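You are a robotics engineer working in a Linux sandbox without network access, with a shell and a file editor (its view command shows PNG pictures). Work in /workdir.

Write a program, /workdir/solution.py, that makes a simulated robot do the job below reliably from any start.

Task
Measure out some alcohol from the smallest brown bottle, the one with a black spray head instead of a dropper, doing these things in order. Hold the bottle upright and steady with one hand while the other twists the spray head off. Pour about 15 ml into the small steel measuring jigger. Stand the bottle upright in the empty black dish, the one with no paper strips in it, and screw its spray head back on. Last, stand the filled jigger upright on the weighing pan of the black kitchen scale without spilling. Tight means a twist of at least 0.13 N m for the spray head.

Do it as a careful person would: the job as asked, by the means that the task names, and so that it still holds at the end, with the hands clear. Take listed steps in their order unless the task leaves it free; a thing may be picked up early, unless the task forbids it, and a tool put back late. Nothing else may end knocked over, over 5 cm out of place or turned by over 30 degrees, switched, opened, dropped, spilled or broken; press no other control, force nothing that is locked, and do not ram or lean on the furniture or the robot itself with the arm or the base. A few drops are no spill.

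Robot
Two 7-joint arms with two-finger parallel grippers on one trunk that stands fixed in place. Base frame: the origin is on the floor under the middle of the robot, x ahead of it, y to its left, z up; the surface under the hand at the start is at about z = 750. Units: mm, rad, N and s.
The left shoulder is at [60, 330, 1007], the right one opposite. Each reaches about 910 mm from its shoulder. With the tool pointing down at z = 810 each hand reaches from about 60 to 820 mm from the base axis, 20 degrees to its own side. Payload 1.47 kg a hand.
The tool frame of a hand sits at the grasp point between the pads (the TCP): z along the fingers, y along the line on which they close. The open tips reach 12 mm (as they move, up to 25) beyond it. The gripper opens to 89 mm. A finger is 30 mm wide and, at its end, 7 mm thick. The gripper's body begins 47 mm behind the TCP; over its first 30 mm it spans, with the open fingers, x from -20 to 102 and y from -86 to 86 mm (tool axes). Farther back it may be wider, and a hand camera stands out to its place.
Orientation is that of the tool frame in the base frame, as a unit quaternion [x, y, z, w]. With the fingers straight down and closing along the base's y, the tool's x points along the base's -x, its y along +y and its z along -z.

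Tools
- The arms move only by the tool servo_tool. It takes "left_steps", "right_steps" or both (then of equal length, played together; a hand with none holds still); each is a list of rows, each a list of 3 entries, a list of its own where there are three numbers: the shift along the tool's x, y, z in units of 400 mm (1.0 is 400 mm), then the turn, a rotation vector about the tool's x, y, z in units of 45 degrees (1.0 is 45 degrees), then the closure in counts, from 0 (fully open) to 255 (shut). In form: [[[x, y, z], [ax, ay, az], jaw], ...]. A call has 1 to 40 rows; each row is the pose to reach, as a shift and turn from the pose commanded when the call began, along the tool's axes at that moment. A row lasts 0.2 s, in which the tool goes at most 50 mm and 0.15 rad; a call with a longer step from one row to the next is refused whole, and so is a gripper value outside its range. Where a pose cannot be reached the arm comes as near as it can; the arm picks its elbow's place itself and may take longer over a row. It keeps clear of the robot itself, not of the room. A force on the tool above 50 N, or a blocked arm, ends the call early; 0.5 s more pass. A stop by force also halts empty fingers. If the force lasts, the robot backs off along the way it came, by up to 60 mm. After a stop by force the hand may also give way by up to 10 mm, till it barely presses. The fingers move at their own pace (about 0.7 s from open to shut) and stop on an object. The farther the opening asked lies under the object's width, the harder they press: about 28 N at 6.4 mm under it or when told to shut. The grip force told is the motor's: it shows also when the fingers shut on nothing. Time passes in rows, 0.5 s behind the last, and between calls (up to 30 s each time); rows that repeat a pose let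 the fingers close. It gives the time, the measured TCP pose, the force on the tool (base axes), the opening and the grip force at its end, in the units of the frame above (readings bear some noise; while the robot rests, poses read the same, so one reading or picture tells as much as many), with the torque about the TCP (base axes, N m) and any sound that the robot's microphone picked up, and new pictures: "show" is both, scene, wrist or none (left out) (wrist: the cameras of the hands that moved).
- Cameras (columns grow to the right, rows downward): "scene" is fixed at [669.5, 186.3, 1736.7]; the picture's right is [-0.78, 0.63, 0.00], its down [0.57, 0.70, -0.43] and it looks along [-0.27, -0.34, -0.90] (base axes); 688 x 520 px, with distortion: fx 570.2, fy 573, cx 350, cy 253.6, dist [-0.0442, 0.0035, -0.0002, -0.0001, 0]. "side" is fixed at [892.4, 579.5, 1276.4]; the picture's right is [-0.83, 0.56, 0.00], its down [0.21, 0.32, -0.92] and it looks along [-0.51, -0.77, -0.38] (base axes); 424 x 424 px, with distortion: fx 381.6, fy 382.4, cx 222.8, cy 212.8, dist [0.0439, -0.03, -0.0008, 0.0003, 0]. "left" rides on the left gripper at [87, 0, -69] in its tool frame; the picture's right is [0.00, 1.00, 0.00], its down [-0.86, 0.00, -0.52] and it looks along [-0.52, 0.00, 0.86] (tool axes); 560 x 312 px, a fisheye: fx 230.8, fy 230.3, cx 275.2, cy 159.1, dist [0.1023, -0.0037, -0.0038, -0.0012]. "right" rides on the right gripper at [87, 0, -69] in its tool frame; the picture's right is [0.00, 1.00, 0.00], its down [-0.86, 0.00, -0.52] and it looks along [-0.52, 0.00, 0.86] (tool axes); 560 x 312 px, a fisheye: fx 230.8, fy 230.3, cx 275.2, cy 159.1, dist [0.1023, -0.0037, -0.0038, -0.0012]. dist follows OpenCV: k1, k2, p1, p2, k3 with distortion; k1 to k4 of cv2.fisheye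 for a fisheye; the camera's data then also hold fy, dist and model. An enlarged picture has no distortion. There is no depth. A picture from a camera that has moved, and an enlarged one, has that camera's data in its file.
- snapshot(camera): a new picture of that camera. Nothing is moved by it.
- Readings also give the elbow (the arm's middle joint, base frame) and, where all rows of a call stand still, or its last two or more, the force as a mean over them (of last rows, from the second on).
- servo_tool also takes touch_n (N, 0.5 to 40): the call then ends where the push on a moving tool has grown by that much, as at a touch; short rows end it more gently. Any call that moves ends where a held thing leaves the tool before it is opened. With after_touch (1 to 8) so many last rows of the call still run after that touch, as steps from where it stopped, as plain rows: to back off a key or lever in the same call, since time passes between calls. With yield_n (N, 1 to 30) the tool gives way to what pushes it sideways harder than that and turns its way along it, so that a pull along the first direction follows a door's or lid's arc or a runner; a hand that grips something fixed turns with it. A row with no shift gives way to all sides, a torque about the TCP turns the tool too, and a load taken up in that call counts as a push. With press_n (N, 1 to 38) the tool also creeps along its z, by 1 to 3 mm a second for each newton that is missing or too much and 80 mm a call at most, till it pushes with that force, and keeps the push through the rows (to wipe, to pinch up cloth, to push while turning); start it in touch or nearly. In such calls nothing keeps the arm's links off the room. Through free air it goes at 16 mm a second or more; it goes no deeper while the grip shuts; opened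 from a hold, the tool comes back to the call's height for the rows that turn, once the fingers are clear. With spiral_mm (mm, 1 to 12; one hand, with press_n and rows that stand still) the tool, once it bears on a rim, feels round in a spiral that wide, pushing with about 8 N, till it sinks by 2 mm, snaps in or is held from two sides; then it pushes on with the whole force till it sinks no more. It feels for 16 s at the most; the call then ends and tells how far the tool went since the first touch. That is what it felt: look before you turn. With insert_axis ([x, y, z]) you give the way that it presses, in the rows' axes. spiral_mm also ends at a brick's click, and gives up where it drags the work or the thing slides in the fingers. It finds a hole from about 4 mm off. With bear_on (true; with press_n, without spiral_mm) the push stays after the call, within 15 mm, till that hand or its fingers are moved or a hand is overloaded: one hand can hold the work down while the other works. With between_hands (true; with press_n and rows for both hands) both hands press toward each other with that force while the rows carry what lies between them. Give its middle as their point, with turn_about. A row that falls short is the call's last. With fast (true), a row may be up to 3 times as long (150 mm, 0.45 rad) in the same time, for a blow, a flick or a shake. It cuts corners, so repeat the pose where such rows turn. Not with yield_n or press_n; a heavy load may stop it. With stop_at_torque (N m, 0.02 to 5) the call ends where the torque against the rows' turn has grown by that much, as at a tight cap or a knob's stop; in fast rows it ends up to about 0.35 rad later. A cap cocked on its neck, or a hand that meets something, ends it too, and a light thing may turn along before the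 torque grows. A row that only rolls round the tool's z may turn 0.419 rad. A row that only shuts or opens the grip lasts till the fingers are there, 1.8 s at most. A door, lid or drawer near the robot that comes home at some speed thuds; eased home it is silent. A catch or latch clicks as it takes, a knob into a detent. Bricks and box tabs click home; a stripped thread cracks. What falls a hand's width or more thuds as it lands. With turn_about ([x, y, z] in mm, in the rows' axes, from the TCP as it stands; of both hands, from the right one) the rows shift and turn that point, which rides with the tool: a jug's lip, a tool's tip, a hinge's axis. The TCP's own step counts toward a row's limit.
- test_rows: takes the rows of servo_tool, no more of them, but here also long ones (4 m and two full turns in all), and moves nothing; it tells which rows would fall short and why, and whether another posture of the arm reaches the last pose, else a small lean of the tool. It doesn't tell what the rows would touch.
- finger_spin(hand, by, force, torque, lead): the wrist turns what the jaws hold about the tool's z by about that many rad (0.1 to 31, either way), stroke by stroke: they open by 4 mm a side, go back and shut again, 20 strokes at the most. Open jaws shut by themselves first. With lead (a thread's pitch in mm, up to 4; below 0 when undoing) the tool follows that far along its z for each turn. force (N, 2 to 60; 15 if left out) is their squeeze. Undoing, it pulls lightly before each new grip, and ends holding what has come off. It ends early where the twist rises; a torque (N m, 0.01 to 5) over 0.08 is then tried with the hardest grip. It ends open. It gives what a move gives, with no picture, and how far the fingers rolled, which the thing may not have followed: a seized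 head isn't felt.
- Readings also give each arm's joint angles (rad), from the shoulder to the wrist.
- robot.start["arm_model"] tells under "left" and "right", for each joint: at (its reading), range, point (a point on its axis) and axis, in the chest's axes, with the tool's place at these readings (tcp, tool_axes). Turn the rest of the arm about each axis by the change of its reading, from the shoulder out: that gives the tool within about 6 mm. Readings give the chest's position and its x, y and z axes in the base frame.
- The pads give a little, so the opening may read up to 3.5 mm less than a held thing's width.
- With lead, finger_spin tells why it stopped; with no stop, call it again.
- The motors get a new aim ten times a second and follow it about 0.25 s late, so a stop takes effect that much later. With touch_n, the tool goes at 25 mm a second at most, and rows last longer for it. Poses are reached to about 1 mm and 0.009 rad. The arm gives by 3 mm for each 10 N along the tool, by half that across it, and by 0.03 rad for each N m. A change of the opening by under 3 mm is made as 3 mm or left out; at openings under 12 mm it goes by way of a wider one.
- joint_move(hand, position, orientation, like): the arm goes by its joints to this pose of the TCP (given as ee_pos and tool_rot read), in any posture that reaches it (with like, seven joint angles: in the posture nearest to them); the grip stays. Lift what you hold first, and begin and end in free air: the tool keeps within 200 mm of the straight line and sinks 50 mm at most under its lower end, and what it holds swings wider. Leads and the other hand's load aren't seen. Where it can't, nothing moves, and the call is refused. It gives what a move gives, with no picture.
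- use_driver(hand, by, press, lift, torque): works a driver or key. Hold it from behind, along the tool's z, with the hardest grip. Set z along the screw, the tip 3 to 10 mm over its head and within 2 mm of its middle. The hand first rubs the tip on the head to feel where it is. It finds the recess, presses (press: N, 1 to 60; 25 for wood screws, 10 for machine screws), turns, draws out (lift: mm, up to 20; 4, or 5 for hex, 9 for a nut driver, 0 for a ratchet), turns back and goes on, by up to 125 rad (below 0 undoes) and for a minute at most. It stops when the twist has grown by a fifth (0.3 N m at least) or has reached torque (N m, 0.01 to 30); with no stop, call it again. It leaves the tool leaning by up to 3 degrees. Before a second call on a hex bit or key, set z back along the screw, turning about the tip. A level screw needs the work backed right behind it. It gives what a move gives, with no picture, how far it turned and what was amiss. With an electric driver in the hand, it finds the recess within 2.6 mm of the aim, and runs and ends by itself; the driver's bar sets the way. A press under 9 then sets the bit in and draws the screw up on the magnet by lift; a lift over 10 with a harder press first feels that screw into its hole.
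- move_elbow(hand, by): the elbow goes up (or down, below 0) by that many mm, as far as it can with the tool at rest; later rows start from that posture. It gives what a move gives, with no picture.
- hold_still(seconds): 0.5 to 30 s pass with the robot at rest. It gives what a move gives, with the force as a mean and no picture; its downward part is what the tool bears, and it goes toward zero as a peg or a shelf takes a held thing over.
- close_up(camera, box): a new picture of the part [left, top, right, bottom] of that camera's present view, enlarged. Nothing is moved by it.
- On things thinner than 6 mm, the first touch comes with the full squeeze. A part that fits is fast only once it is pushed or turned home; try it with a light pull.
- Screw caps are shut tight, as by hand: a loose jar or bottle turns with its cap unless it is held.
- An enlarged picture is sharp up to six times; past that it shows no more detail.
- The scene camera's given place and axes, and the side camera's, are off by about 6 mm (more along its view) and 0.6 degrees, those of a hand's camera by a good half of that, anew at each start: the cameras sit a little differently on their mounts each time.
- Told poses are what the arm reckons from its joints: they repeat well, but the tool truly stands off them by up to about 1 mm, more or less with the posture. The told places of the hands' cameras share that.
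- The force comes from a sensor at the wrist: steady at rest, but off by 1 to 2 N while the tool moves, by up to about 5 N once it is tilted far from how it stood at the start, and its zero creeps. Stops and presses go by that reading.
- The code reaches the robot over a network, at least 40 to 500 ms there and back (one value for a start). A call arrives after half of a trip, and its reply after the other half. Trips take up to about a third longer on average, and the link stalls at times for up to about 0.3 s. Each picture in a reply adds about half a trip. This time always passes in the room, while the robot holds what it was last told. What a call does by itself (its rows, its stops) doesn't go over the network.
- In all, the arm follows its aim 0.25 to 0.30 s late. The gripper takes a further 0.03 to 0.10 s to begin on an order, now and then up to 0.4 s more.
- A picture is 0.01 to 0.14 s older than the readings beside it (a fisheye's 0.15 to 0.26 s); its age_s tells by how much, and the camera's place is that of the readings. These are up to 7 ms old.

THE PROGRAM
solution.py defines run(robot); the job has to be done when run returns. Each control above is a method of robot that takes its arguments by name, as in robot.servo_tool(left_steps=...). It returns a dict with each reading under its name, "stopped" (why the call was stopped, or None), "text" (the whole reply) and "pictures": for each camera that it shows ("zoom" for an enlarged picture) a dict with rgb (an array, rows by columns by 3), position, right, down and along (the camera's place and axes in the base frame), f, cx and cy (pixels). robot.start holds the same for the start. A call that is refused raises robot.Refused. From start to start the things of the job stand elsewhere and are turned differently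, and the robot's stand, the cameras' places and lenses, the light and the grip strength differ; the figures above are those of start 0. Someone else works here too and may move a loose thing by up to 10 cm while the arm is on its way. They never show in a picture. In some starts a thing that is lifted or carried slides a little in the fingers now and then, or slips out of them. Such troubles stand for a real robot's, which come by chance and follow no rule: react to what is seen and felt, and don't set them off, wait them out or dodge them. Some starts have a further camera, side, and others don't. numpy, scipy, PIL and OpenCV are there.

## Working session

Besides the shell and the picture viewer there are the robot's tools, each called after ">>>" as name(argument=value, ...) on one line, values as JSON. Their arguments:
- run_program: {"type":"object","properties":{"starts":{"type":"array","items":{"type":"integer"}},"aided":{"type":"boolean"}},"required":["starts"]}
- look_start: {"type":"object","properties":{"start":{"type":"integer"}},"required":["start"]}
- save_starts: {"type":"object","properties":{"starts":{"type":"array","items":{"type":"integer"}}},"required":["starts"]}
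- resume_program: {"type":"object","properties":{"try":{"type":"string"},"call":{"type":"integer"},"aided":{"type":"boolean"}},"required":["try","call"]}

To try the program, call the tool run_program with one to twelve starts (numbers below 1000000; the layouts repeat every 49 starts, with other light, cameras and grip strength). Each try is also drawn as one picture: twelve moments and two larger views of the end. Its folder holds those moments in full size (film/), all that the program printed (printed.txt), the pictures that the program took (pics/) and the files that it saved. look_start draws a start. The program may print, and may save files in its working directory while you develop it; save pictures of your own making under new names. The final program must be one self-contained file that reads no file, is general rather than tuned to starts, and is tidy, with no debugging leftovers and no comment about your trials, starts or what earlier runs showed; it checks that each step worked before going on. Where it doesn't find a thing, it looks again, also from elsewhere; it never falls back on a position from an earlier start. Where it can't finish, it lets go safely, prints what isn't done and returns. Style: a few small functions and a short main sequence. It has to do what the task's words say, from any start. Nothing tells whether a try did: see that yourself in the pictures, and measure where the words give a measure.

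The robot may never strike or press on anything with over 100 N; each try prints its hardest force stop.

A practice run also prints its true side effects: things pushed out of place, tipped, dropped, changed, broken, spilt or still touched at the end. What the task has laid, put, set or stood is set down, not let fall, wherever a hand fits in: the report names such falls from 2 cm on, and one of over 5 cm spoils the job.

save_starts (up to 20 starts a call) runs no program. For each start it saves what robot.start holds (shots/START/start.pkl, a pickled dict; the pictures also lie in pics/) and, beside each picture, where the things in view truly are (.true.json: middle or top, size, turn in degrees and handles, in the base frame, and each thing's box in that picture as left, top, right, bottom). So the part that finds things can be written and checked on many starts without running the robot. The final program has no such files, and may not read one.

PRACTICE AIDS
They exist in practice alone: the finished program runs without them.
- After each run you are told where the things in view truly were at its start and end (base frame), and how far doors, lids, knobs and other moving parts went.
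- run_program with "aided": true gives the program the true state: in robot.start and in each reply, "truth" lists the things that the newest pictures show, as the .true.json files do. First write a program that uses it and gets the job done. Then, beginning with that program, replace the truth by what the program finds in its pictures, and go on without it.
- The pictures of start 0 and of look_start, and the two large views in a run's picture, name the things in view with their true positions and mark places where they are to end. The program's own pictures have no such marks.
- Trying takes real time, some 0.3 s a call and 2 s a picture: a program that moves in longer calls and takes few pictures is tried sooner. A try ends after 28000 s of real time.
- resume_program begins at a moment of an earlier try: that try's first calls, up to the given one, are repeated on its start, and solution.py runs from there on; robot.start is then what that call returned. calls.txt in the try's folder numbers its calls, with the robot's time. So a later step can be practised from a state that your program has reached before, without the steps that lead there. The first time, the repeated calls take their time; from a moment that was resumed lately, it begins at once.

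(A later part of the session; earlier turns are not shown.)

```bash
cd /workdir && sed -n 1,420p solution.py
```

```text
"""Measure 15 ml out of the spray bottle into the jigger, close the bottle in the empty dish, weigh the jigger.

Lengths are in mm and angles in degrees. A pose is (x, y, z, heading, pitch): the fingers point along the
heading, so many degrees below level, and close along a level line. A place is (x, y, z, yaw) of a thing's foot.
"""
from collections import namedtuple
from contextlib import suppress

import cv2
import numpy as np
from scipy import ndimage
from scipy.spatial.transform import Rotation

TABLE = 750.0
UP = np.array([0.0, 0.0, 1.0])
# the thing held, the hand's pitch, the height of the grasp, how far the thing's axis lies beyond the TCP,
# the opening to come in with and the width held
Grip = namedtuple('Grip', 'thing pitch height depth opening width')
GRIP = {'bottle': Grip('bottle', 15, 40, 8, 62, 37.2),
        'jigger': Grip('jigger', 30, 36, 5, 60, 32),
        'head': Grip('head', 8, 76, 15, 50, 22),
        'twist': Grip('head', 90, 93, 0, 36, 22),
        'fallen bottle': Grip('fallen bottle', 50, 29, 0, 80, 38.5),
        'fallen jigger': Grip('fallen jigger', 50, 29, 0, 80, 34),
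        'fallen head': Grip('fallen head', 50, 29, 0, 60, 24),
        'raise bottle': Grip('fallen bottle', 105, 21, 8, 56, 37.2),
        'raise jigger': Grip('fallen jigger', 120, 26.5, 5, 56, 32.5),
        'raise head': Grip('fallen head', 98, 12, 15, 44, 22)}
CARRY = 140     # lift that clears the other things
STROKE = 35     # the twisting hand turns this far either way before it would meet the holding hand's camera
LOSS = 'the held thing left the tool'


class Failed(Exception):
    """A step did not work out."""


class Unreachable(Failed):
    """No hand gets at a thing."""


class Slipped(Failed):
    """What a hand held has slipped out of it."""


# ---------------------------------------------------------------- poses and paths

def pointing(heading, pitch):
    heading, pitch = np.broadcast_arrays(np.radians(heading), np.radians(pitch))
    return np.stack([np.cos(heading) * np.cos(pitch), np.sin(heading) * np.cos(pitch), -np.sin(pitch)], -1)


def frame(pose):
    heading, pitch = pose[..., 3], pose[..., 4]
    return np.stack([pointing(heading, pitch - 90), pointing(heading - 90, 0), pointing(heading, pitch)], -1)


def grasp(kind, foot, heading, up=0, back=0, tilt=0):
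    """Pose of a hand that holds a thing whose foot is there, or that waits so far above and behind it."""
    _, pitch, height, depth, _, _ = GRIP[kind]
    tcp = (np.asarray(foot)[..., :3] + UP * up + height * pointing(heading, tilt - 90)
           - (depth + back) * pointing(heading, pitch + tilt))
    return np.stack(np.broadcast_arrays(*np.moveaxis(tcp, -1, 0), heading, pitch + tilt), -1)


def approach(kind, foot, heading):
    """Key poses on the way to a thing: high up, where the camera sees all of it, and at it."""
    return [grasp(kind, foot, heading, 190, 60), grasp(kind, foot, heading, 30, 90), grasp(kind, foot, heading)]


def pouring(jigger, heading, tilt):
    """Pose that keeps the tilted bottle's lip over the jigger's middle and its body clear of the rim."""
    height = np.interp(tilt, [0, 45, 65, 75, 90, 110], [115, 62, 30, 21, 15, 10])
    lip = jigger[..., :3] + UP * (85 + height) + 2 * pointing(heading, 0)
    return grasp('bottle', lip - 80 * pointing(heading, tilt - 90) - 7 * pointing(heading, tilt), heading, tilt=tilt)


def poised(jigger, heading):
    """Pose just short of pouring, from which the camera sees the bottle's neck and the jigger."""
    return pouring(jigger[:3] + 25 * UP - 35 * pointing(heading, 0), heading, 45)


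def viewpoint(grip, place, heading):
    """Pose from which the camera sees a place past the thing that the hand carries."""
    return grasp(grip, place[:3] - 190 * pointing(heading, 0), heading, CARRY, tilt=30 * (grip == 'bottle'))


def scatter(middle, spread, seed, count=2000):
    """Trial headings about a middle one, and a small cost for leaving it."""
    off = np.random.default_rng(seed).uniform(-1, 1, count)
    return middle + spread * off, 0.3 * off ** 2


def trace(keys, step, turn):
    """Poses along straight legs between key poses, at most `step` and `turn` apart."""
    way = []
    for start, end in zip(keys, keys[1:]):
        leg = np.asarray(end) - start
        count = max(np.linalg.norm(leg[..., :3], axis=-1).max() / step,
                    np.linalg.norm(leg[..., 3:], axis=-1).max() / turn)
        way += [start + leg * part for part in np.linspace(0, 1, int(count) + 2)[1:]]
    return way


class Chain:
    """An arm's kinematics, to foresee whether the servo gets along a path."""

    # balls (x, y, z, radius) that stand for the hand, in the tool frame
    HAND = np.array([[0, 36, 10, 8], [0, -36, 10, 8], [0, 38, -15, 9], [0, -38, -15, 9], [0, 58, -55, 22],
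                     [0, -58, -55, 22], [0, 0, -85, 42], [-36, 0, -90, 22], [0, 0, -150, 42], [0, 0, -235, 50],
                     [87, 0, -75, 20]])
    LINKS = [55, 52, 45, 80]  # radii of the wrist, the housing on its side, the forearm next to that, and the elbow

    def __init__(self, start, side):
        model, chest = start['arm_model'][side], np.array(start['chest position'])
        self.zero, (self.low, self.high) = np.array(model['at']), np.array(model['range']).T
        self.points, self.axes = model['point'] + chest, np.array(model['axis'])
        self.tcp, self.tool = model['tcp'] + chest, np.array(model['tool_axes']).T
        self.cross, self.sign = np.cross(np.eye(3), self.axes[:, None]), 1 if side == 'left' else -1
        shoulders = [arm['point'][0] + chest for arm in start['arm_model'].values()]
        self.trunk = [(-105, 0, 30, 2000), *((x, y, 80, 1080) for x, y, _ in shoulders)]

    def forward(self, angles):
        """TCP, tool axes, joint places and joint axes for each row of joint angles."""
        turn = (angles - self.zero)[..., None, None]
        turns = np.eye(3) + np.sin(turn) * self.cross + (1 - np.cos(turn)) * (self.cross @ self.cross)
        rotation, shift, points, axes = np.tile(np.eye(3), (len(angles), 1, 1)), 0, [], []
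        for joint in range(7):
            points.append(rotation @ self.points[joint] + shift)
            axes.append(rotation @ self.axes[joint])
            rotation = rotation @ turns[:, joint]
            shift = points[-1] - rotation @ self.points[joint]
        return rotation @ self.tcp + shift, rotation @ self.tool, np.stack(points, 1), np.stack(axes, 1)

    def solve(self, poses, angles, rounds):
        """Least-motion steps of the joints toward the poses."""
        for _ in range(rounds):
            tcp, tool, points, axes = self.forward(angles)
            error = np.hstack([(poses[:, :3] - tcp) / 300, np.cross(tool, frame(poses), axis=1).sum(2) / 2])
            effect = np.concatenate([np.cross(axes, tcp[:, None] - points) / 300, axes], 2)
            normal = effect.transpose(0, 2, 1) @ effect + 1e-3 * np.eye(6)
            step = (effect @ np.linalg.solve(normal, error[..., None]))[..., 0]
            step /= np.maximum(1, np.abs(step).max(1, keepdims=True) / 0.4)
            angles = np.clip(angles + step, self.low, self.high)
        return angles

    def margins(self, poses, angles, obstacles):
        """Reserves (1 or more is ample, below 0 fails) in reach, joint range, height and clearance."""
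        tcp, tool, points, axes = self.forward(angles)
        miss = np.linalg.norm(tcp - poses[:, :3], axis=1) + 100 * np.abs(tool - frame(poses)).max((1, 2))
        housing = points[:, 5] + 48 * self.sign * axes[:, 5]
        links = np.stack([points[:, 5], housing, housing + 90 * self.sign * axes[:, 4], points[:, 3]], 1)
        balls = np.hstack([tcp[:, None] + self.HAND[:, :3] @ tool.transpose(0, 2, 1), links])
        x, y, radius, top = np.array([*obstacles, *self.trunk]).T[..., None, None]
        beside, above = np.hypot(balls[..., 0] - x, balls[..., 1] - y) - radius, balls[..., 2] - top
        gaps = np.hypot(np.maximum(beside, 0), np.maximum(above, 0)).min(0) - [*self.HAND[:, 3], *self.LINKS]
        return np.stack([2 - miss / 2, np.minimum(angles - self.low, self.high - angles).min(1) / 0.4 - 0.1,
                         (2.8 - angles[:, 3]) / 0.3, (links[..., 2] - self.LINKS - TABLE - 10).min(1) / 60,
                         (points[:, 3, 2] - TABLE - 130) / 80, gaps[:, :4].min(1) / 15, gaps[:, 4:].min(1) / 30], 1)

    def cost(self, keys, angles, obstacles):
        """How tight each path is for an arm that sets out in those postures; infinite where it fails."""
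        alive, worst = np.arange(len(angles)), np.ones((len(angles), 7))
        for poses in [keys[0], *trace(keys, 50, 10)]:
            before, angles = angles, self.solve(poses[alive], angles, 2)
            worst[alive] = np.minimum(worst[alive], self.margins(poses[alive], angles, obstacles))
            good = (worst[alive].min(1) > 0) & (np.abs(angles - before).max(1) < 0.5)
            alive, angles = alive[good], angles[good]
            if not len(alive):
                break
        cost = np.full(len(worst), np.inf)
        cost[alive] = ((1 - worst[alive]) ** 2).sum(1)
        return cost

    def postures(self, poses, now):
        """One posture for each pose, found from a random guess or from the present one."""
        guesses = 0.8 * np.random.default_rng(0).uniform(self.low, self.high, (len(poses), 7))
        guesses[::5] = now
        return self.solve(poses, guesses, 25)


# ---------------------------------------------------------------- seeing

GREY, BLUE, SALMON = np.array([[1 / 3] * 3, [0, 0, 1], [4, -3.5, 0]])


class View:
    """A picture together with the camera that took it."""

    def __init__(self, picture, shift=0):
        self.picture, self.rgb = picture, picture['rgb'].astype(np.float32)
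        self.eye = np.array(picture['position']) + shift
        self.axes = np.array([picture['right'], picture['down'], picture['along']])

    def project(self, points):
        lens = self.picture
        x, y, z = np.moveaxis((points - self.eye) @ self.axes.T, -1, 0)
        off = np.hypot(x, y) + 1e-9
        angle = np.minimum(np.arctan2(off, z), 1.5)
        fisheye = lens.get('model') == 'fisheye'
        scale = (angle * np.polyval([*lens['dist'][::-1], 1], angle ** 2) if fisheye else np.tan(angle)) / off
        return lens['cy'] + lens.get('fy', lens['f']) * scale * y, lens['cx'] + lens['f'] * scale * x

    def sample(self, image, points):
        """The image's values where the points appear; NaN outside the picture."""
        return ndimage.map_coordinates(image, self.project(points), order=1, cval=np.nan)

    def contrast(self, points, normals, gap, tint):
        """From -1 to 1: how much more of the tint there is `gap` mm along each normal than against it."""
        rays = points - self.eye
        far = np.linalg.norm(rays, axis=-1, keepdims=True)
        seen = (normals ** 2).sum(-1, keepdims=True) - ((normals * rays).sum(-1, keepdims=True) / far) ** 2
        across = gap * normals / np.sqrt(np.maximum(seen, 0.1))
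        blur = max(0.5, 0.4 * gap * self.picture['f'] / np.median(far))
        tone = np.log(cv2.GaussianBlur(self.rgb, (0, 0), blur) + 20) @ tint
        return np.tanh((self.sample(tone, points + across) - self.sample(tone, points - across)) / 0.6)


def round_outline(walls, rims):
    """Outline of a round thing, as points and outward normals for given places and a given eye.

    Walls are (z, r, z, r, samples). Rims are (z, r, from, to, samples), in degrees from the side that faces
    an eye above them.
    """
    z, r, slope = np.vstack([np.c_[np.linspace((z0, r0), (z1, r1), 2 * n + 1)[1::2], [(r1 - r0) / (z1 - z0)] * n]
                             for z0, r0, z1, r1, n in walls] + [np.zeros((0, 3))]).T
    rim_z, rim_r, rim_angle = np.vstack([np.linspace((h, size, a0), (h, size, a1), n)
                                         for h, size, a0, a1, n in rims] + [np.zeros((0, 3))]).T

    def outline(places, eye):
        x, y, height = (eye - places[:, :3]).T[..., None]
        graze = np.degrees(np.arccos(np.clip((r + slope * (height - z)) / np.hypot(x, y), -1, 1)))
        angles = np.hstack([graze, -graze, rim_angle + 180 * (height < rim_z)])
        out = pointing(np.degrees(np.arctan2(y, x)) + angles, 0)
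        points = places[:, None, :3] + out * np.r_[r, r, rim_r][:, None] + UP * np.r_[z, z, rim_z][:, None]
        return points, out - UP * np.r_[slope, slope, 0.5 * np.cos(np.radians(rim_angle))][:, None]
    return outline


def fallen(outline, radius, middle):
    """Outline of a round thing on its side, its top toward the yaw; its place is `middle` mm along it."""
    def on_side(places, eye):
        axes = frame(np.c_[places, np.zeros(len(places))])
        foot = places[:, None, :3] + UP * radius - middle * axes[:, None, :, 2]
        points, normals = outline(0 * places, ((eye - foot) @ axes)[:, 0])
        return foot + points @ axes.transpose(0, 2, 1), normals @ axes.transpose(0, 2, 1)
    return on_side


def scale_outline(places, eye):
    side, along = np.repeat([0, 90, 180, 270], 5), np.tile(np.linspace(-0.8, 0.8, 5), 4)[:, None]
    out, reach = pointing(places[:, 3:] + side, 0), np.where(side % 180, 85, 110)[:, None]
    points = places[:, None, :3] + out * reach + np.cross(UP, out) * along * (195 - reach)
    points[..., 2] += np.where(((eye - points) * out).sum(-1) > 0, 4, 18)
    return points, out


def finger_outline(tool):
    """Outline of the wide open fingertips of a hand with these axes."""
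    edges = [((-14.3, 44.7, -24), (-14.3, 44.7, 6), (0, -1, 0)), ((-10, 44.3, 9.8), (12, 44.3, 9.8), (0, -1, 0)),
             ((15.7, 47, 9.3), (15.7, 50.5, 9.3), (0, 0, 1)), ((15.7, 51.2, -6), (15.7, 51.2, 8), (0, 1, 0))]
    finger = np.vstack([np.linspace((start, out), (end, out), 5) for start, end, out in edges])
    points, normals = (np.vstack([finger, finger * [1, -1, 1]]) @ tool.T).transpose(1, 0, 2)
    return lambda places, eye: (places[:, None, :3] + points, normals)


def against(outline, tint=BLUE):
    """The pattern of a thing with this outline that has less of the tint than what lies round it."""
    return lambda view, places, gap: view.contrast(*outline(places, view.eye), gap, tint)


def fallen_jigger(view, places, gap):
    """The steel mirrors the table, but for a grey band on top; its very edge may be lighter or darker."""
    def outline(part):
        walls = [(0, 19.7 * part, 32, 12.5 * part, 3), (32, 12.5 * part, 85, 19.7 * part, 5)]
        return fallen(round_outline(walls, [(0, 19.7, -50, 50, 3), (85, 19.7, 130, 230, 3)]), 19.7, 36)

    band, edge = against(outline(0.72), SALMON), against(outline(1), 2 * BLUE)
    return np.hstack([band(view, places, max(gap, 2)), abs(edge(view, places, gap))])


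def fallen_head(view, places, gap):
    """Black where its shadow is only dark, and with the white dip tube behind it."""
    head = against(fallen(HEAD, 10.5, 76), (SALMON + BLUE) / 2)
    tube = against(fallen(round_outline([(36, 2, 62, 2, 3)], []), 10, 76), -BLUE)
    return np.hstack([head(view, places, gap), tube(view, places, 2)])


BOTTLE = round_outline([(3, 18.6, 56, 18.6, 5), (70, 11, 82, 11, 1), (94, 6.9, 110, 6.9, 2)],
                       [(1, 18, -60, 60, 5), (112.5, 6.7, 130, 230, 3), (57, 18, 105, 125, 2), (57, 18, 235, 255, 2)])
JIGGER = round_outline([(0, 19.7, 32, 12.5, 1), (32, 12.5, 70, 17.6, 1)],
                       [(0, 19.7, -40, 40, 3), (85, 19.3, 0, 330, 12)])
HEAD = round_outline([(66, 10.7, 82, 10.7, 3), (94, 6.9, 112, 6.9, 3)],
                     [(66, 10.7, -50, 50, 3), (112.5, 6.7, 140, 220, 2)])
DISH = round_outline([(5, 49, 30, 51.5, 1)], [(30, 51.5, 90, 270, 9), (2, 48, -50, 50, 5)])
DISH_RIM = against(round_outline([], [(28, 53.5, 60, 300, 13), (2, 48, -50, 50, 3)]), SALMON)
NECK = against(round_outline([], [(80, 9, 105, 255, 21)]), GREY)
RIM, WHOLE_RIM = (against(round_outline([], [(85, 19.0, -arc, arc, 24)])) for arc in (130, 165))
# a thing's size, its pattern from afar and from near by, the steps of the search, how far either way
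# the search turns it from afar and from near by, and the match that proves it
Shape = namedtuple('Shape', 'radius height rough fine steps turns proof')
SHAPE = {'bottle': Shape(19, 110, against(BOTTLE), against(BOTTLE), (4, 2, 0.8), (0, 0), 0.4),
         'jigger': Shape(20, 85, against(JIGGER), RIM, (4, 0.7, 0.3), (0, 0), 0.46),
         'dish': Shape(53, 30, against(DISH), DISH_RIM, (6, 3, 1.2), (0, 0), 0.35),
         'scale': Shape(140, 18, *[against(scale_outline, SALMON)] * 2, (12, 6, 2.4), (90, 18), 0.52),
         'fallen bottle': Shape(70, 37, *[against(fallen(BOTTLE, 18.3, 40))] * 2, (6, 3, 1.2), (180, 180), 0.45),
         'fallen jigger': Shape(52, 40, fallen_jigger, fallen_jigger, (6, 3, 1.2), (180, 180), 0.57),
         'fallen head': Shape(40, 22, against(fallen(HEAD, 10.5, 76)), fallen_head, (4, 2, 0.8), (180, 180), 0.48)}


def grid(middle, reach, step):
    spans = [np.arange(-(size // step), size // step + 1) * step for size in reach]
    return middle + np.stack(np.meshgrid(*spans, indexing='ij'), -1)


def match(pattern, views, places, step):
    """How well a thing with this pattern explains the pictures (1 at best), for each place of a grid."""
    scores = []
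    for part in np.array_split(places.reshape(-1, places.shape[-1]), 1 + places.size // 40000):
        marks = [pattern(view, part, max(0.8 * step, 0.5)) for view in views]
        scores.append(np.nansum(marks, (0, 2)) / np.maximum(np.isfinite(marks).sum((0, 2)), marks[0].shape[1]))
    return np.concatenate(scores).reshape(places.shape[:-1])


def fit(pattern, view, place, reach, steps):
    """Search round a place on ever finer grids; gives the best match and its place."""
    for step in steps:
        places = grid(place, reach, step).reshape(-1, len(place))
        scores = match(pattern, [view], places, step)
        place, reach = places[scores.argmax()], np.sign(reach) * 2 * step
    return scores.max(), place


def strips(views, dish):
    """The share of a dish's inside that is white in every view; a highlight shows in only some."""
    inside = grid(np.zeros(3), [42, 42, 0], 3).reshape(-1, 3)
    inside = dish[:3] + inside[np.linalg.norm(inside, axis=1) < 42] + 20 * UP
    greys = [view.sample(view.rgb.min(2), inside) for view in views]
    return min([np.mean(grey > 130) for grey in greys if np.isfinite(grey).all()], default=1)


def candidates(kind, views, middle, reach):
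    """Match, kind and place of the likeliest few places for a thing round about the middle."""
    shape = SHAPE[kind]
    places = grid(np.array([*middle[:2], TABLE, 0]), [*reach, 0, shape.turns[0]], shape.steps[0])
    scores = match(shape.rough, views, places, shape.steps[0])
    around = ndimage.maximum_filter(scores.max(3, keepdims=True), 40 // shape.steps[0] + 5)
    peaks = (scores == around) & (scores > 0.75 * shape.proof)
    best = np.argsort(-scores[peaks])[:6]
    return [(scores[peaks][number] / shape.proof, kind, places[peaks][number]) for number in best]


def cup_radius(height):
    return 11.7 + (height - 30) * 7.5 / 55


def measure(arm, jigger):
    """Millilitres in the jigger: its rim tells where it is, the far edge of the grey surface how full."""
    view = arm.zoom(jigger[:3] + UP * 75, 36)
    _, place = fit(WHOLE_RIM, view, jigger[:3], [5, 5, 5], [0.7, 0.3])
    levels = np.arange(30, 75, 0.5)
    edges = [round_outline([], [(z, cup_radius(z), 125, 235, 23)])(place[None], view.eye) for z in levels]
    marks = -view.contrast(*np.concatenate(edges, 1), 0.5, GREY).mean(1)
    level = levels[marks.argmax()]
    floor, top = cup_radius(32.5), cup_radius(level)
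    return np.pi / 3 * max(level - 32.5, 0) * (floor ** 2 + floor * top + top ** 2) / 1000


# ---------------------------------------------------------------- one arm

class Arm:
    def __init__(self, robot, side, readings):
        self.robot, self.side, self.readings, self.jaw, self.shunned = robot, side, readings, 0, []
        self.chain = Chain(robot.start, side)
        self.home = self.mirrored([440, 520, 1100, -40, 65])
        self.first = View(robot.start['pictures'][side])
        self.mount = (self.first.eye - self.read('ee_pos')) @ self.tool(), self.first.axes @ self.tool()
        self.trust, self.mount_error, readings[f'{side}_lost_at'] = 0, np.zeros(3), self.home
        self.calibrate(self.first.picture)

    def mirrored(self, pose):
        """This arm's counterpart to a pose of the left one."""
        return np.array(pose, float) * [1, self.chain.sign, 1, self.chain.sign, 1]

    def read(self, name):
        return np.array(self.readings[f'{self.side}_{name}'])

    def tool(self):
        return Rotation.from_quat(self.read('tool_rot')).as_matrix()

    def pose(self, heading=0):
        """The present pose, its heading told as near as may be to the given one."""
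        tool = self.tool()
        turned, pitch = np.degrees([np.arctan2(tool[0, 1], -tool[1, 1]), np.arctan2(-tool[2, 2], tool[2, 0])])
        return np.array([*self.read('ee_pos'), heading + (turned - heading + 180) % 360 - 180, pitch])

    def bearing(self, place):
        x, y = place[:2] - self.chain.points[0, :2]
        return np.degrees(np.arctan2(y, x))

    def call(self, name, **arguments):
        """Make a call that moves the arm; tells what stopped it, and notes where either hand loses its load."""
        try:
            self.readings.update(getattr(self.robot, name)(**arguments))
        except self.robot.Refused as reason:
            raise Unreachable(f'the {self.side} arm cannot make a move: {reason}') from None
        stopped = self.readings['stopped'] or ''
        if LOSS in stopped:
            side = 'left' if 'left hand' in stopped else 'right'
            self.readings[f'{side}_lost_at'] = self.readings[f'{side}_ee_pos']
            if side == self.side:
                raise Slipped(f'the {side} hand lost what it held')
        return stopped

    def rows(self, way):
        tcp, tool = self.read('ee_pos'), self.tool()
        shifts = (way[:, :3] - tcp) @ tool / 400
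        turns = Rotation.from_matrix(tool.T @ frame(way)).as_rotvec(degrees=True) / 45
        return {f'{self.side}_steps': [[*row, self.jaw] for row in zip(shifts.tolist(), turns.tolist())]}
```

```bash
cd /workdir && sed -n 420,800p solution.py
```

```text
    def passes(self, keys):
        """The robot's own verdict on a path from here; it knows better than the plan where its arms would meet."""
        way = np.array(trace([self.pose(keys[0][3]), *keys], 1000, 60))
        try:
            return f'{self.side} hand would fall short' not in self.robot.test_rows(**self.rows(way))
        except self.robot.Refused:  # too long to tell
            return True

    def move(self, *keys, step=40, turn=8, slack=6, **feel):
        """Servo through the poses. With a `feel` option, tells whether that stopped the move."""
        goal = np.asarray(keys[-1])
        way, stopped = np.array(trace([self.pose(keys[0][3]), *keys], step, turn) + [goal]), ''
        while len(way) and not stopped:
            done = 40 if len(way) <= 40 else 30
            stopped = self.call('servo_tool', **self.rows(way[:done]), **feel)
            if LOSS in stopped:  # that of the other hand, so this one goes on
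                stopped, done = '', np.abs(way - self.pose(way[0, 3])).sum(1).argmin()
            way = way[done:]
        if not feel and np.abs(self.pose(goal[3]) - goal).max() > slack:
            raise Failed(f'the {self.side} hand could not go where it should')
        return bool(stopped)

    def shift(self, offset, **options):
        return self.move(self.pose() + [*offset, 0, 0], **options)

    def stay(self, **feel):
        if LOSS in self.call('servo_tool', **{f'{self.side}_steps': [[[0, 0, 0], [0, 0, 0], self.jaw]] * 2}, **feel):
            self.stay(**feel)

    def grip(self, opening):
        self.jaw = float(np.clip(255 * (1 - opening / 88.8), 0, 255))
        self.stay()

    def loaded(self):
        return self.jaw == 255 and self.read('opening') > 8

    def holds(self, grip):
        return self.loaded() and abs(self.read('opening') - GRIP[grip].width) < 3

    def plan(self, keys, obstacles=(), extra=0, free=True):
        """Cost, key poses and first posture of the best path; keys is a list of key poses, one row for each path.

        Unless `free`, the arm has to servo there from its present posture.
        """
        keys, now = np.array(keys), self.read('joint angles')
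        if free:
            angles, whole = self.chain.postures(keys[0], now), keys
        else:
            angles, whole = np.tile(now, (keys.shape[1], 1)), [np.array([self.pose(k[3]) for k in keys[0]]), *keys]
        swerve = self.chain.forward((angles + now) / 2)[0] - (whole[0][:, :3] + self.read('ee_pos')) / 2
        effort = 0.03 * np.linalg.norm(angles - now, axis=1) + (swerve ** 2).sum(1) / 400 ** 2
        costs = self.chain.cost(whole, angles, obstacles) + extra + effort
        for posture in self.shunned:
            costs += 3 * (np.abs(angles - posture).max(1) < 0.6)
        for _ in range(0 if free else 5):
            path = keys[:, costs.argmin()]
            if np.isinf(costs.min()) or self.passes(path):
                break
            costs += 3 * (np.abs(keys[..., 3].T - path[:, 3]).max(1) < 20)
        return costs.min(), keys[:, costs.argmin()], angles[costs.argmin()]

    def swing(self, tcp, tool, angles, splits=2):
        """Go by the joints; where the robot finds no way, as for a flip of the wrist, by the posture halfway."""
        try:
            with suppress(Slipped):  # whoever needs the load checks for it
                self.call('joint_move', hand=self.side, position=tcp.tolist(), like=angles.tolist(),
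                          orientation=Rotation.from_matrix(tool).as_quat().tolist())
        except Unreachable:
            halfway = (angles + self.read('joint angles')) / 2
            middle, axes, *_ = self.chain.forward(halfway[None])
            if not splits or middle[0, 2] < TABLE + 220:
                raise
            self.swing(middle[0], axes[0], halfway, splits - 1)
            self.swing(tcp, tool, angles, splits - 1)

    def enter(self, path, angles):
        """Go to a path's start in a given posture; tells whether it can go on. If not, that posture is shunned."""
        with suppress(Unreachable):
            self.swing(path[0, :3], frame(path[0]), angles)
        ready = np.abs(self.pose(path[0, 3]) - path[0]).max() < 6 and (len(path) == 1 or self.passes(path[1:]))
        self.shunned = [] if ready else [*self.shunned, angles]
        return ready

    def travel(self, *keys):
        """Go to the first pose, in a posture from which the servo gets on through the others."""
        for _ in range(5):
            cost, path, angles = self.plan(np.repeat(np.array(keys, float)[:, None], 400, 1))
            if np.isfinite(cost) and self.enter(path, angles):
                return
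        raise Unreachable(f'the {self.side} arm finds no way')

    def park(self):
        """Get out of the other arm's way, with the elbow too."""
        if np.abs(self.pose() - self.home).max() > 6:
            self.travel(self.home)
        if self.chain.sign * (self.chain.points[0] - self.read('elbow'))[1] > 80:
            with suppress(Failed):
                self.call('move_elbow', hand=self.side, by=200)

    def overlook(self, point):
        """The view, above the fingers, from over a point of the table; None out of reach. A load is kept as it is."""
        loaded = self.loaded()
        heading, extra = scatter(self.bearing(point), 80, 6, 300)
        pitch = np.full(300, self.pose()[4]) if loaded else np.linspace(45, 80, 300)
        back = np.interp(pitch, [15, 45, 80], [330, 175, 20])[:, None]
        poses = np.c_[[*point, TABLE + 230] - back * pointing(heading, 0), heading, pitch]
        cost, path, angles = self.plan([poses], extra=extra, free=not loaded)
        if np.isinf(cost) or not (loaded or self.enter(path, angles)):
            return None
        if loaded:
            self.move(*path, step=25, slack=np.inf)
        view = self.look()
        view.rgb = view.rgb[:200]
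        return view

    def calibrate(self, picture):
        """Find how the camera truly sits on the hand from where it sees the open fingertips."""
        tcp = self.read('ee_pos')
        score, seen = fit(against(finger_outline(self.tool()), GREY), View(picture), tcp, [12, 12, 12], [1.5, 0.6, 0.2])
        if score > self.trust:
            self.trust, self.mount_error = score, (tcp - seen) @ self.tool()

    def look(self):
        picture = self.robot.snapshot(camera=self.side)['pictures'][self.side]
        if self.trust < 0.7 and self.jaw == 0:
            self.calibrate(picture)
        return View(picture, self.tool() @ self.mount_error)

    def zoom(self, point, radius):
        """Enlarged view of a ball round a point."""
        local = (point - self.read('ee_pos')) @ self.tool() - self.mount_error - self.mount[0]
        middle = np.array(self.first.project(self.first.eye + self.mount[1] @ local @ self.first.axes))
        half = int(np.clip(self.first.picture['f'] * radius / np.linalg.norm(local), 40, 150))
        row, column = np.clip(middle, half, np.array(self.first.rgb.shape[:2]) - half).astype(int).tolist()
        reply = self.robot.close_up(camera=self.side, box=[column - half, row - half, column + half, row + half])
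        return View(reply['pictures']['zoom'], self.tool() @ self.mount_error)


# ---------------------------------------------------------------- the table and what stands on it

class Scene:
    CELL = 10
    CELLS = grid(np.array([600, 0, TABLE]), [400, 600, 0], CELL)[:, :, 0]
    LOOKOUTS = [(450, 190, 1100, 0, 75), (540, 190, 1030, 0, 35), (640, 150, 990, -15, 30), (380, 300, 1050, -40, 55)]

    def __init__(self, robot):
        readings = dict(robot.start)
        self.arms = [Arm(robot, 'left', readings), Arm(robot, 'right', readings)]
        self.places, (self.bare, self.foreign) = {}, np.zeros((2, *self.CELLS.shape[:2]))

    def other(self, arm):
        return self.arms[arm is self.arms[0]]

    def confirm(self, arm, kind, place, proof):
        """Look for a thing about a place in an enlarged picture, and note where it is."""
        shape = SHAPE[kind]
        view = arm.zoom(place[:3] + UP * shape.height / 2, shape.radius + 55)
        score, seen = fit(shape.fine, view, place, [30, 30, 0, shape.turns[1]], shape.steps[1:])
        there = score > (proof if distance(seen, place) < 15 else shape.proof)
        if there:
            self.places[kind] = seen
        return there

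    def sight(self, arm, kind):
        """Tells whether a thing is about where it was; for that, less proof will do."""
        return self.confirm(arm, kind, self.places[kind], 0.7 * SHAPE[kind].proof)

    def spot(self, arms, kinds, views, middle, reach):
        """Tells whether a thing of these kinds is at one of the places where the views seem to show it."""
        found = [candidate for kind in kinds for candidate in candidates(kind, views, middle, reach)]
        for _, kind, place in sorted(found, key=lambda candidate: -candidate[0]):
            taken = any(distance(place, other) < other[2] for other in self.obstacles(kind))
            if taken or self.at(self.foreign, place[None, :3])[0] or kind == 'dish' and strips(views, place) > 0.03:
                continue
            if self.confirm(min(arms, key=lambda arm: distance(arm.pose(), place)), kind, place, SHAPE[kind].proof):
                return True
        return False

    def survey(self):
        """Find the things of the job, the bare parts of the table and those where other dark things stand."""
        missing, seen = ['scale', 'dish', 'bottle', 'jigger'], []
        for pose in self.LOOKOUTS:
            for arm in self.arms:
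                arm.travel(arm.mirrored(pose))
            seen += [arm.look() for arm in self.arms]
            for kind in list(missing):
                plain = pose[4] < 70 or SHAPE[kind].height < 50  # a slender thing cannot be told from straight above
                if plain and self.spot(self.arms, [kind], seen[-2:], (600, 0), (400, 550)):
                    missing.remove(kind)
            if len(seen) > 2 and not missing:
                return self.chart(seen)
        raise Failed(f'cannot find the {missing[0]}')

    def chart(self, views):
        """Note which cells show the table's colour, taken to be the commonest, and which are dark in every view."""
        colour = np.log([np.dstack([view.sample(plane, self.CELLS) for plane in cv2.split(view.rgb + 10)])
                         for view in views])
        hue, light = colour - colour.mean(3, keepdims=True), colour.mean(3)
        lit = light > np.nanmedian(light, (1, 2), keepdims=True) - 0.6
        usual = np.array([np.median(hues[cells], 0) for hues, cells in zip(hue, lit)])[:, None, None]
        self.bare[:] = (lit & (np.linalg.norm(hue - usual, axis=3) < 0.17)).any(0)
        dark = np.isfinite(light).any(0) & ~lit.any(0)
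        self.foreign[:] = ndimage.binary_erosion(ndimage.binary_dilation(dark, iterations=5), iterations=4)
        for kind, place in self.places.items():
            self.foreign[np.linalg.norm(self.CELLS - place[:3], axis=2) < SHAPE[kind].radius + 25] = 0

    def search(self, arm, kind, last):
        """Find a thing again, standing or lying, at its last place or ever farther from it."""
        name = kind.split()[-1]
        self.places.pop(kind, None)
        for middle in sorted(grid(last[:2], [150, 300], 150).reshape(-1, 2), key=lambda point: distance(point, last)):
            views = [view for aside in (-70, 70) if (view := arm.overlook(middle + [0, aside]))]
            if views and self.spot([arm], SHAPE.keys() & {name, 'fallen ' + name}, views, middle, (170, 170)):
                return
        raise Failed(f'cannot find the {name} again')

    def at(self, chart, points):
        return ndimage.map_coordinates(chart, np.moveaxis(points - self.CELLS[0, 0], -1, 0)[:2] / self.CELL, order=0)

    def obstacles(self, but):
        """Upright cylinders (x, y, radius, top) for the known things but one."""
        found = []
        for kind, place in self.places.items():
            radius, height = SHAPE[kind][:2]
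            if kind == 'scale':
                ahead, aside = pointing(place[3] + np.array([0, 90]), 0)[:, :2]
                found += [(*place[:2] + a * ahead + b * aside, 48, TABLE + height)
                          for a in (-72, 0, 72) for b in (-47, 47)]
            elif kind != but:
                found.append((*place[:2], radius, place[2] + height))
        return found

    def clutter(self, place, headings):
        """The share of the table that is not bare under a hand that comes in along each heading."""
        back, aside = grid(np.array([-130, 0]), [120, 60], 20).reshape(-1, 2).T[..., None, None]
        under = place[:3] + back * pointing(headings, 0) + aside * pointing(headings + 90, 0)
        return 1 - self.at(self.bare, under).mean(0)

    def stand(self, onto):
        """Where the foot of a thing goes that is stood in the dish, on the scale's pan or at a given place."""
        if not isinstance(onto, str):
            return onto
        place = self.places[onto]
        return place + [0, 0, 5, 0] if onto == 'dish' else place + [*(15 * pointing(place[3], 0) + 18 * UP), 0]

    def free_spots(self, kind=None):
        """Roomy bare places in easy reach of both hands, the best first. The thing named is not in its own way."""
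        room = self.CELL * ndimage.distance_transform_edt(ndimage.binary_closing(self.bare))
        for x, y, radius, _ in self.obstacles(kind):
            room = np.minimum(room, np.linalg.norm(self.CELLS[..., :2] - [x, y], axis=2) - radius - 25)
        merit = np.minimum(room, 85) - 0.15 * np.linalg.norm(self.CELLS[..., :2] - [500, -50], axis=2)
        spots = []
        for _ in range(6):
            spots.append(np.r_[self.CELLS.reshape(-1, 3)[merit.argmax()], 0])
            merit[np.linalg.norm(self.CELLS - spots[-1][:3], axis=2) < 60] = -np.inf
        return spots


def distance(place, other):
    return np.hypot(place[0] - other[0], place[1] - other[1])


# ---------------------------------------------------------------- taking and setting down

PROBES = [np.array([*(far * pointing(turn, 0)), 0]) for far, count in ((0, 1), (3.5, 6), (7, 9))
          for turn in np.arange(count) * 360 / count]


def put_paths(scene, arm, grip, onto):
    """Trial paths that set a held thing down, and their costs."""
    place = scene.stand(onto)
    heading, cost = scatter(arm.bearing(place), 90, 1)
    keys = [grasp(grip, place, heading, CARRY), *approach(grip, place, heading)[::-1]]
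    if isinstance(onto, str):
        keys.insert(0, viewpoint(grip, place, heading))
    return keys, cost + scene.clutter(place, heading) / 2


def plan_grasp(scene, grip, place, arms, onward):
    """Cost, arm, path and posture of the grasp that best suits the paths which onward(arm) gives."""
    plans, half_turns = [], np.random.default_rng(2).integers(-2, 3, 2000)
    for arm in arms:
        lying = {'fallen': (place[3] + 180 * half_turns, 25), 'raise': (place[3] + 360 * (half_turns // 2), 3)}
        heading, cost = scatter(*lying.get(grip.split()[0], (arm.bearing(place), 60)), 3)
        keys, more = onward(arm)
        cost, path, angles = arm.plan([*approach(grip, place, heading), grasp(grip, place, heading, CARRY), *keys],
                                      scene.obstacles(GRIP[grip].thing), cost + more + scene.clutter(place, heading))
        plans.append((cost, arm, path, angles))
    return min(plans, key=lambda plan: plan[0], default=(np.inf, None, None, None))


def take(scene, grip, arms, onward):
    """Grasp a thing, looking at it on the way in. Gives the arm that holds it, or None if it has to be tried anew."""
    kind = GRIP[grip].thing
    planned = scene.places[kind]
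    cost, arm, path, angles = plan_grasp(scene, grip, planned, arms, onward)
    if np.isinf(cost):
        raise Unreachable(f'cannot reach the {kind}')
    high, near, heading = *path[:2], path[0, 3]
    scene.other(arm).park()
    if not arm.enter(path, angles):
        return None
    seen = scene.sight(arm, kind)
    if seen:
        arm.move(near)
        seen = scene.sight(arm, kind)
    place = scene.places[kind]
    turned = (place[3] - planned[3] + 180) % 360 - 180
    if seen and distance(place, planned) < 25 and abs(turned) < 15:
        arm.grip(GRIP[grip].opening)
        arm.move(grasp(grip, place, heading + turned, 20, 60), grasp(grip, place, heading + turned), step=20)
        arm.grip(0)
        if arm.holds(grip):
            return arm
        arm.grip(90)
        arm.move(near, step=20)
    arm.move(high)
    if not seen:
        scene.search(arm, kind, place)


def bring(scene, arm, kind, target, paths):
    """Carry a thing to the start of the best of paths(), and look at the target; gives that path's heading."""
    for _ in range(3):
        keys, extra = paths()
        starts = np.array([arm.pose(key[3] + way) for key, way in zip(keys[0], [-180, 180] * 400)])  # either way round
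        cost, path, _ = arm.plan([starts, *(key[:800] for key in keys)], scene.obstacles(kind), extra[:800], free=False)
        if np.isinf(cost):
            raise Failed(f'no way to bring the {kind} where it should go')
        arm.move(*path[:2], step=25, turn=5, slack=60)
        if not isinstance(target, str) or scene.sight(arm, target):
            return path[1, 3]
        scene.search(arm, target, scene.places[target])
    raise Failed(f'cannot keep the {target} in sight')


def lower(arm, grip, place, heading, *keys):
    """Lower the held thing till it bears; gives how far above its due place that is. It may have slid in the hand."""
    if not arm.move(*keys, grasp(grip, place, heading, -25), step=2, touch_n=3):
        raise Failed(f'the {GRIP[grip].thing} did not come to bear')
    return arm.pose()[2] - grasp(grip, place, heading)[2]


def thread_tube(arm, grip, place, heading):
    """Lower the dip tube into the neck, till the collar bears. Its tip is bent aside, so it may take a few tries."""
    up = 100
    for offset in PROBES:
        arm.move(grasp(grip, place + offset, heading, up + 12), step=15)
        up = lower(arm, grip, place, heading, grasp(grip, place + offset, heading, 50), grasp(grip, place, heading, 30))
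        if up < 45:
            return up
        arm.shift(UP * 12)
    raise Failed('the dip tube does not go into the bottle')


def set_down(scene, arm, grip, onto, tries=2):
    """Bring the held thing to where it is to go and stand it there."""
    kind = GRIP[grip].thing
    heading = bring(scene, arm, kind, onto, lambda: put_paths(scene, arm, grip, onto))
    place = scene.stand(onto)
    arm.move(grasp(grip, place, heading, CARRY), step=25)
    if grip == 'head':
        thread_tube(arm, grip, place, heading)
        return place
    arm.move(grasp(grip, place, heading, 45), step=15)
    up = lower(arm, grip, place, heading)
    if tries > 1 and isinstance(onto, str) and not -3 < up < 20:  # the target may have been moved meanwhile
        arm.shift(UP * (CARRY - up), step=8)
        return set_down(scene, arm, grip, onto, tries - 1)
    if up > 6:
        lower(arm, grip, place, heading)
    scene.places[kind] = place
    return place


def let_go(scene, arm, grip, place):
    """Open the hand and draw back; tells whether the thing is then seen where it was put."""
    high, near, _ = approach(grip, place, arm.pose()[3])
    arm.grip(GRIP[grip].opening)
    arm.move(near, step=20)
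```

```bash
cd /workdir && sed -n 800,1151p solution.py
```

```text
    arm.move(near, step=20)
    arm.grip(90)
    seen = grip == 'head' or scene.sight(arm, GRIP[grip].thing)
    arm.move(high)
    return seen


def draw_back(arm):
    """Open the hand and get it clear of what may be next to it."""
    pose = arm.pose()
    arm.grip(60)
    arm.move(pose + [*(30 * UP - 70 * pointing(*pose[3:])), 0, 0], [*pose[:2], TABLE + 260, *pose[3:]], step=20)
    arm.grip(90)


def pick_up(scene, kind, onto):
    """Take a thing for the next leg of its way. Gives the arm that has it, if any, how to set it down and where.

    One that has fallen is raised on the way, or first fetched nearer. An empty jigger that is too wide where its
    waist should be stands upside down, and is first laid on its side.
    """
    def take_for(grip, held, target):
        return take(scene, grip, scene.arms, lambda arm: put_paths(scene, arm, held, target)), held, target

    if kind in scene.places:
        arm, held, target = take_for(kind, kind, onto)
        upside_down = arm and kind == 'jigger' and not isinstance(onto, str) and arm.read('opening') > 32.5
        return arm, 'raise jigger' if upside_down else held, target
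    with suppress(Unreachable):
        return take_for('raise ' + kind, kind, onto)
    return take_for('fallen ' + kind, 'fallen ' + kind, min(scene.free_spots()[:3], key=lambda spot: spot[0]))


def carry(scene, kind, onto):
    """Stand a thing elsewhere, and fetch it again if it slips or falls over; gives the arm that did it."""
    for _ in range(12):
        arm, held, target = pick_up(scene, kind, onto)
        if not arm:
            continue
        for form in (kind, 'fallen ' + kind):
            scene.places.pop(form, None)
        try:
            arm.shift(UP * CARRY, step=8)
            place = set_down(scene, arm, held, target)
        except Slipped:
            draw_back(arm)
            scene.search(arm, GRIP[held].thing, arm.pose())
            continue
        if not let_go(scene, arm, held, place):
            scene.search(arm, GRIP[held].thing, place)
        elif held == kind:
            return arm
    raise Failed(f'could not carry the {kind}')


# ---------------------------------------------------------------- the steps of the job

def twist_path(place, heading):
    return [grasp('twist', place, heading + turn, up) for turn, up in ((0, 150), (STROKE, 0), (-STROKE, 0), (0, 150))]


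def come_over(twister, place, heading):
    """Bring the hand over the bottle. It takes its posture off to the side, so as not to swing into the other arm."""
    keys = twist_path(place, heading)
    twister.travel([*(keys[0][:3] + twister.home[:3]) / 2, *keys[0][3:]], *keys)
    twister.move(keys[0], step=25)


def holders(scene, spot):
    """The hands that may hold the bottle, because the other one reaches its head at this spot and in the dish."""
    return [scene.other(arm) for arm in scene.arms
            if all(np.isfinite(arm.plan(twist_path(place, scatter(arm.bearing(place), 180, 4, 200)[0]))[0])
                   for place in (spot, scene.stand('dish')))]


def pour_paths(scene, arm):
    """Trial paths that pour into the jigger and go on to the dish, and their costs."""
    jigger = scene.places['jigger']
    heading, cost = scatter(arm.bearing(jigger), 60, 5)
    keys, more = put_paths(scene, arm, 'bottle', 'dish')
    tilts = [pouring(jigger, heading, tilt) for tilt in (60, 75, 100, 60, 45, 0)]
    return [viewpoint('bottle', jigger, heading), poised(jigger, heading), *tilts, *keys], cost + more


def place_bottle(scene):
    """Stand the shut bottle on the free spot that best suits the steps to come."""
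    spots = scene.free_spots('bottle')
    costs = [plan_grasp(scene, 'bottle', spot, holders(scene, spot), lambda arm: pour_paths(scene, arm))[0]
             for spot in spots]
    carry(scene, 'bottle', spots[np.argmin(costs + 0.15 * np.arange(len(spots)))])


def hold_bottle(scene, arm=None):
    """Take hold of the standing bottle so that it can be poured from; gives the hand that has it."""
    for _ in range(6):
        if 'bottle' not in scene.places:
            raise Unreachable('the bottle has fallen over')
        arms = [arm] if arm else holders(scene, scene.places['bottle'])
        if holder := take(scene, 'bottle', arms, lambda arm: pour_paths(scene, arm)):
            return holder
    raise Unreachable('could not take hold of the bottle')


def lay_out(scene):
    """Bring the jigger and the bottle to where both hands can work on them; gives the hand that holds the bottle."""
    try:
        carry(scene, 'jigger', scene.free_spots('jigger')[0])
    except Unreachable:  # the bottle may be in the way
        place_bottle(scene)
        carry(scene, 'jigger', scene.free_spots('jigger')[0])
    for _ in range(3):
        place_bottle(scene)
        with suppress(Unreachable):
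            return hold_bottle(scene)
    raise Failed('found no place where one hand can hold the bottle and the other its head')


def grip_head(twister, place, heading, up):
    """Grip the spray head from above where it sits on the bottle; tells whether it is there."""
    twister.grip(40)
    twister.move(grasp('twist', place, heading, 40), step=15)
    twister.move(grasp('twist', place, heading, up), step=4, touch_n=8)
    twister.grip(0)
    return twister.holds('twist')


def roll(twister, place, heading, up, **feel):
    """Turn the hand about its own axis, wherever that has settled, to this heading and height."""
    return twister.move(grasp('twist', [*twister.pose()[:2], place[2]], heading, up), **feel)


def next_stroke(twister, place, heading, up):
    twister.grip(32)
    roll(twister, place, heading, up)
    twister.grip(0)
    if not twister.holds('twist'):
        raise Failed('lost the grip on the spray head')


def unscrew(scene, holder):
    """Twist the spray head till it gives to a light pull, lift it out and wait with it at the side."""
    twister, heading, place = scene.other(holder), holder.pose()[3], scene.places['bottle']
    come_over(twister, place, heading)
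    if not grip_head(twister, place, heading - STROKE, 0):
        raise Failed('missed the spray head')
    for stroke in range(1, 13):
        try:
            roll(twister, place, heading + STROKE, 0.7 * stroke)
            if stroke > 4:
                before = twister.pose()[2]
                twister.shift(UP * 12, step=1.5, touch_n=3)
                if twister.pose()[2] > before + 4:
                    twister.move(grasp('twist', place, heading, 30), grasp('twist', place, heading, 150), step=10)
                    break
            next_stroke(twister, place, heading - STROKE, 0.7 * stroke)
        except Slipped:
            if not grip_head(twister, place, heading - STROKE, 4):
                draw_back(twister)
                break
    else:
        raise Failed('the spray head does not come off')
    twister.park()


def has_slid(holder):
    """Tells whether the open bottle's neck is seen lower in the hand than it should be."""
    due, tcp = grasp('bottle', np.zeros(3), 0), holder.read('ee_pos')
    turn = frame(due) @ holder.tool().T
    view = holder.zoom(tcp + (70 * UP - due[:3]) @ turn, 35)
    view.eye, view.axes = due[:3] + turn @ (view.eye - tcp), view.axes @ turn.T
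    score, foot = fit(NECK, view, -18 * UP, [0, 2, 22], [1, 0.3])
    return score > 0.5 and foot[2] < -6


def pour(scene, holder):
    """Tilt the bottle little by little over the jigger, till the level in it is right.

    Tells whether it did. It leaves off if the jigger is gone or the bottle is seen or felt to have slid in the hand.
    """
    heading = bring(scene, holder, 'bottle', 'jigger', lambda: pour_paths(scene, holder))
    holder.move(poised(scene.places['jigger'], heading), step=25, turn=5)
    if has_slid(holder) or not scene.sight(holder, 'jigger'):
        holder.move(viewpoint('bottle', scene.places['jigger'], heading), step=25, turn=5)
        return False
    jigger, tilt, volume, free = scene.places['jigger'], 57, 0, holder.read('ft_force')[2]
    while volume < 13.5 and tilt < 110:
        tilt += 1 if volume else 2
        holder.move(pouring(jigger, heading, tilt), step=15, turn=2)
        if holder.read('ft_force')[2] > free + 2.5:  # it bears on the rim
            break
        volume = measure(holder, jigger)
        if volume > 12.3:  # stop the flow, and see what has run in by then
            holder.move(pouring(jigger, heading, tilt - 8))
            holder.stay()
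            volume = measure(holder, jigger)
    holder.move(*(pouring(jigger, heading, back) for back in (60, 45, 0)))
    return volume >= 13.5 or tilt >= 110


def decant(scene, holder):
    """Pour from the open bottle and stand it in the dish. One that slides in the hand is stood and taken anew."""
    poured = False
    for _ in range(4):
        spot = scene.places.pop('bottle')
        try:
            holder.shift(UP * CARRY, step=8)
            poured = poured or pour(scene, holder)
            place = set_down(scene, holder, 'bottle', 'dish' if poured else spot)
            if poured:
                return
            let_go(scene, holder, 'bottle', place)
        except Slipped:
            draw_back(holder)
            scene.search(holder, 'bottle', holder.pose())
        hold_bottle(scene, holder)
    raise Failed('the bottle does not stay in the hand')


def steady(holder, place):
    """Let the bottle settle upright between the fingers, and hold it again."""
    holder.grip(54)
    holder.move(grasp('bottle', place, holder.pose()[3]), step=15)
    holder.grip(0)
    if not holder.holds('bottle'):
        raise Failed('lost hold of the bottle')


def find_neck(holder, place):
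    """The fingers centre the bottle sideways; how deep it lies in them shows only where the neck stands out."""
    view = holder.zoom(place[:3] + UP * 80, 25)
    ahead, aside = np.c_[pointing(holder.pose()[3] + np.array([0, 90]), 0), [0, 0]]
    places = place + grid(0, [4, 1.25], 0.25).reshape(-1, 2) @ [ahead, aside]
    scores = match(NECK, [view], places, 0.5)
    return places[scores.argmax()] if scores.max() > 0.6 else place


def seat_collar(twister, place, heading):
    """Feel round the neck's rim; tells whether the collar sank onto the thread."""
    seat = grasp('twist', place, heading, 6)[2]
    for offset in PROBES[1:7:2]:
        rim = twister.pose()[2]
        if rim > seat:
            twister.stay(press_n=5, spiral_mm=3)
        if twister.pose()[2] < max(rim - 5, seat):
            return True
        twister.shift(UP * 8)
        twister.move(grasp('twist', place + offset, heading, 22), step=5)
        lower(twister, 'twist', place + offset, heading)
    return False


def tighten(twister, place, heading):
    """Screw the seated head on; tells whether it got tight."""
    turned = 0
    for _ in range(12):
        up = twister.pose()[2] - grasp('twist', place, heading)[2]
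        tight = roll(twister, place, heading - STROKE, up - 0.5, turn=4, stop_at_torque=0.3)
        turned += heading + STROKE - twister.pose(heading)[3]
        if tight and turned > 200:
            return True
        if tight:  # too soon, so it is cocked and has to be backed off
            next_stroke(twister, place, heading - STROKE, 1.5)
            roll(twister, place, heading + STROKE, 1.5)
        else:
            next_stroke(twister, place, heading + STROKE, 1.5)
    return False


def fetch_head(scene, holder, place):
    """Leave the bottle for a while, pick up the fallen spray head and put it on the neck."""
    twister, poses = scene.other(holder), approach('bottle', place, holder.pose()[3])
    let_go(scene, holder, 'bottle', place)
    holder.park()
    scene.places['bottle'] = place
    scene.search(twister, 'head', twister.read('lost_at'))
    carry(scene, 'head', place)
    twister.park()
    holder.travel(*poses)
    holder.move(poses[1])


def close_bottle(scene, holder):
    """Screw the spray head back on the bottle and leave that standing."""
    twister, heading = scene.other(holder), holder.pose()[3]
    steady(holder, scene.places['bottle'])
    place = find_neck(holder, scene.places['bottle'])
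    for _ in range(4):
        come_over(twister, place, heading)
        held = tight = False
        with suppress(Slipped):
            if twister.loaded():
                held = thread_tube(twister, 'twist', place, heading + STROKE) < 15 and twister.holds('twist')
        held = held or grip_head(twister, place, heading + STROKE, 3)
        with suppress(Slipped):
            tight = held and seat_collar(twister, place, heading + STROKE) and tighten(twister, place, heading)
        twister.grip(45)
        twister.move(grasp('twist', place, twister.pose()[3], 150))
        twister.grip(90)
        twister.park()
        if tight:
            if not let_go(scene, holder, 'bottle', place):
                print('The shut bottle was let go in the dish, but is not seen standing there.')
            return
        if not held:
            fetch_head(scene, holder, place)
        steady(holder, place)
    raise Failed('the spray head does not get tight')


def weigh(scene):
    """Stand the jigger on the scale, and check what is in it."""
    arm = carry(scene, 'jigger', 'scale')
    volume = measure(arm, scene.places['jigger'])
    if abs(volume - 15) > 3:
        raise Failed(f'the jigger holds about {volume:.0f} ml')


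def give_up(scene, arm):
    """Set down what the hand holds, if it can be on a free spot, and get clear."""
    for grip in ('bottle', 'jigger'):
        with suppress(Failed):
            if arm.holds(grip) and arm.pose()[2] > TABLE + 70:
                arm.shift(UP * 40)
                set_down(scene, arm, grip, scene.free_spots(grip)[0])
    with suppress(Failed):
        if arm.pose()[2] > TABLE + 200:
            arm.park()
        if arm.loaded():
            arm.shift(UP * (TABLE - arm.pose()[2]), step=4, touch_n=3)
    with suppress(Failed):
        if arm.pose()[2] < TABLE + 200:
            draw_back(arm)
        arm.park()


def run(robot):
    scene = Scene(robot)
    undone = ['twisting the spray head off', 'pouring and standing the bottle in the dish',
              'screwing the spray head on', 'standing 15 ml on the scale']
    try:
        scene.survey()
        holder = lay_out(scene)
        for step in (unscrew, decant, close_bottle):
            step(scene, holder)
            undone.pop(0)
        weigh(scene)
        for arm in scene.arms:
            arm.park()
    except Failed as reason:
        print(f'Not done: {"; ".join(undone)} ({reason}).')
        for arm in sorted(scene.arms, key=lambda arm: -arm.pose()[2]):
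            give_up(scene, arm)
```

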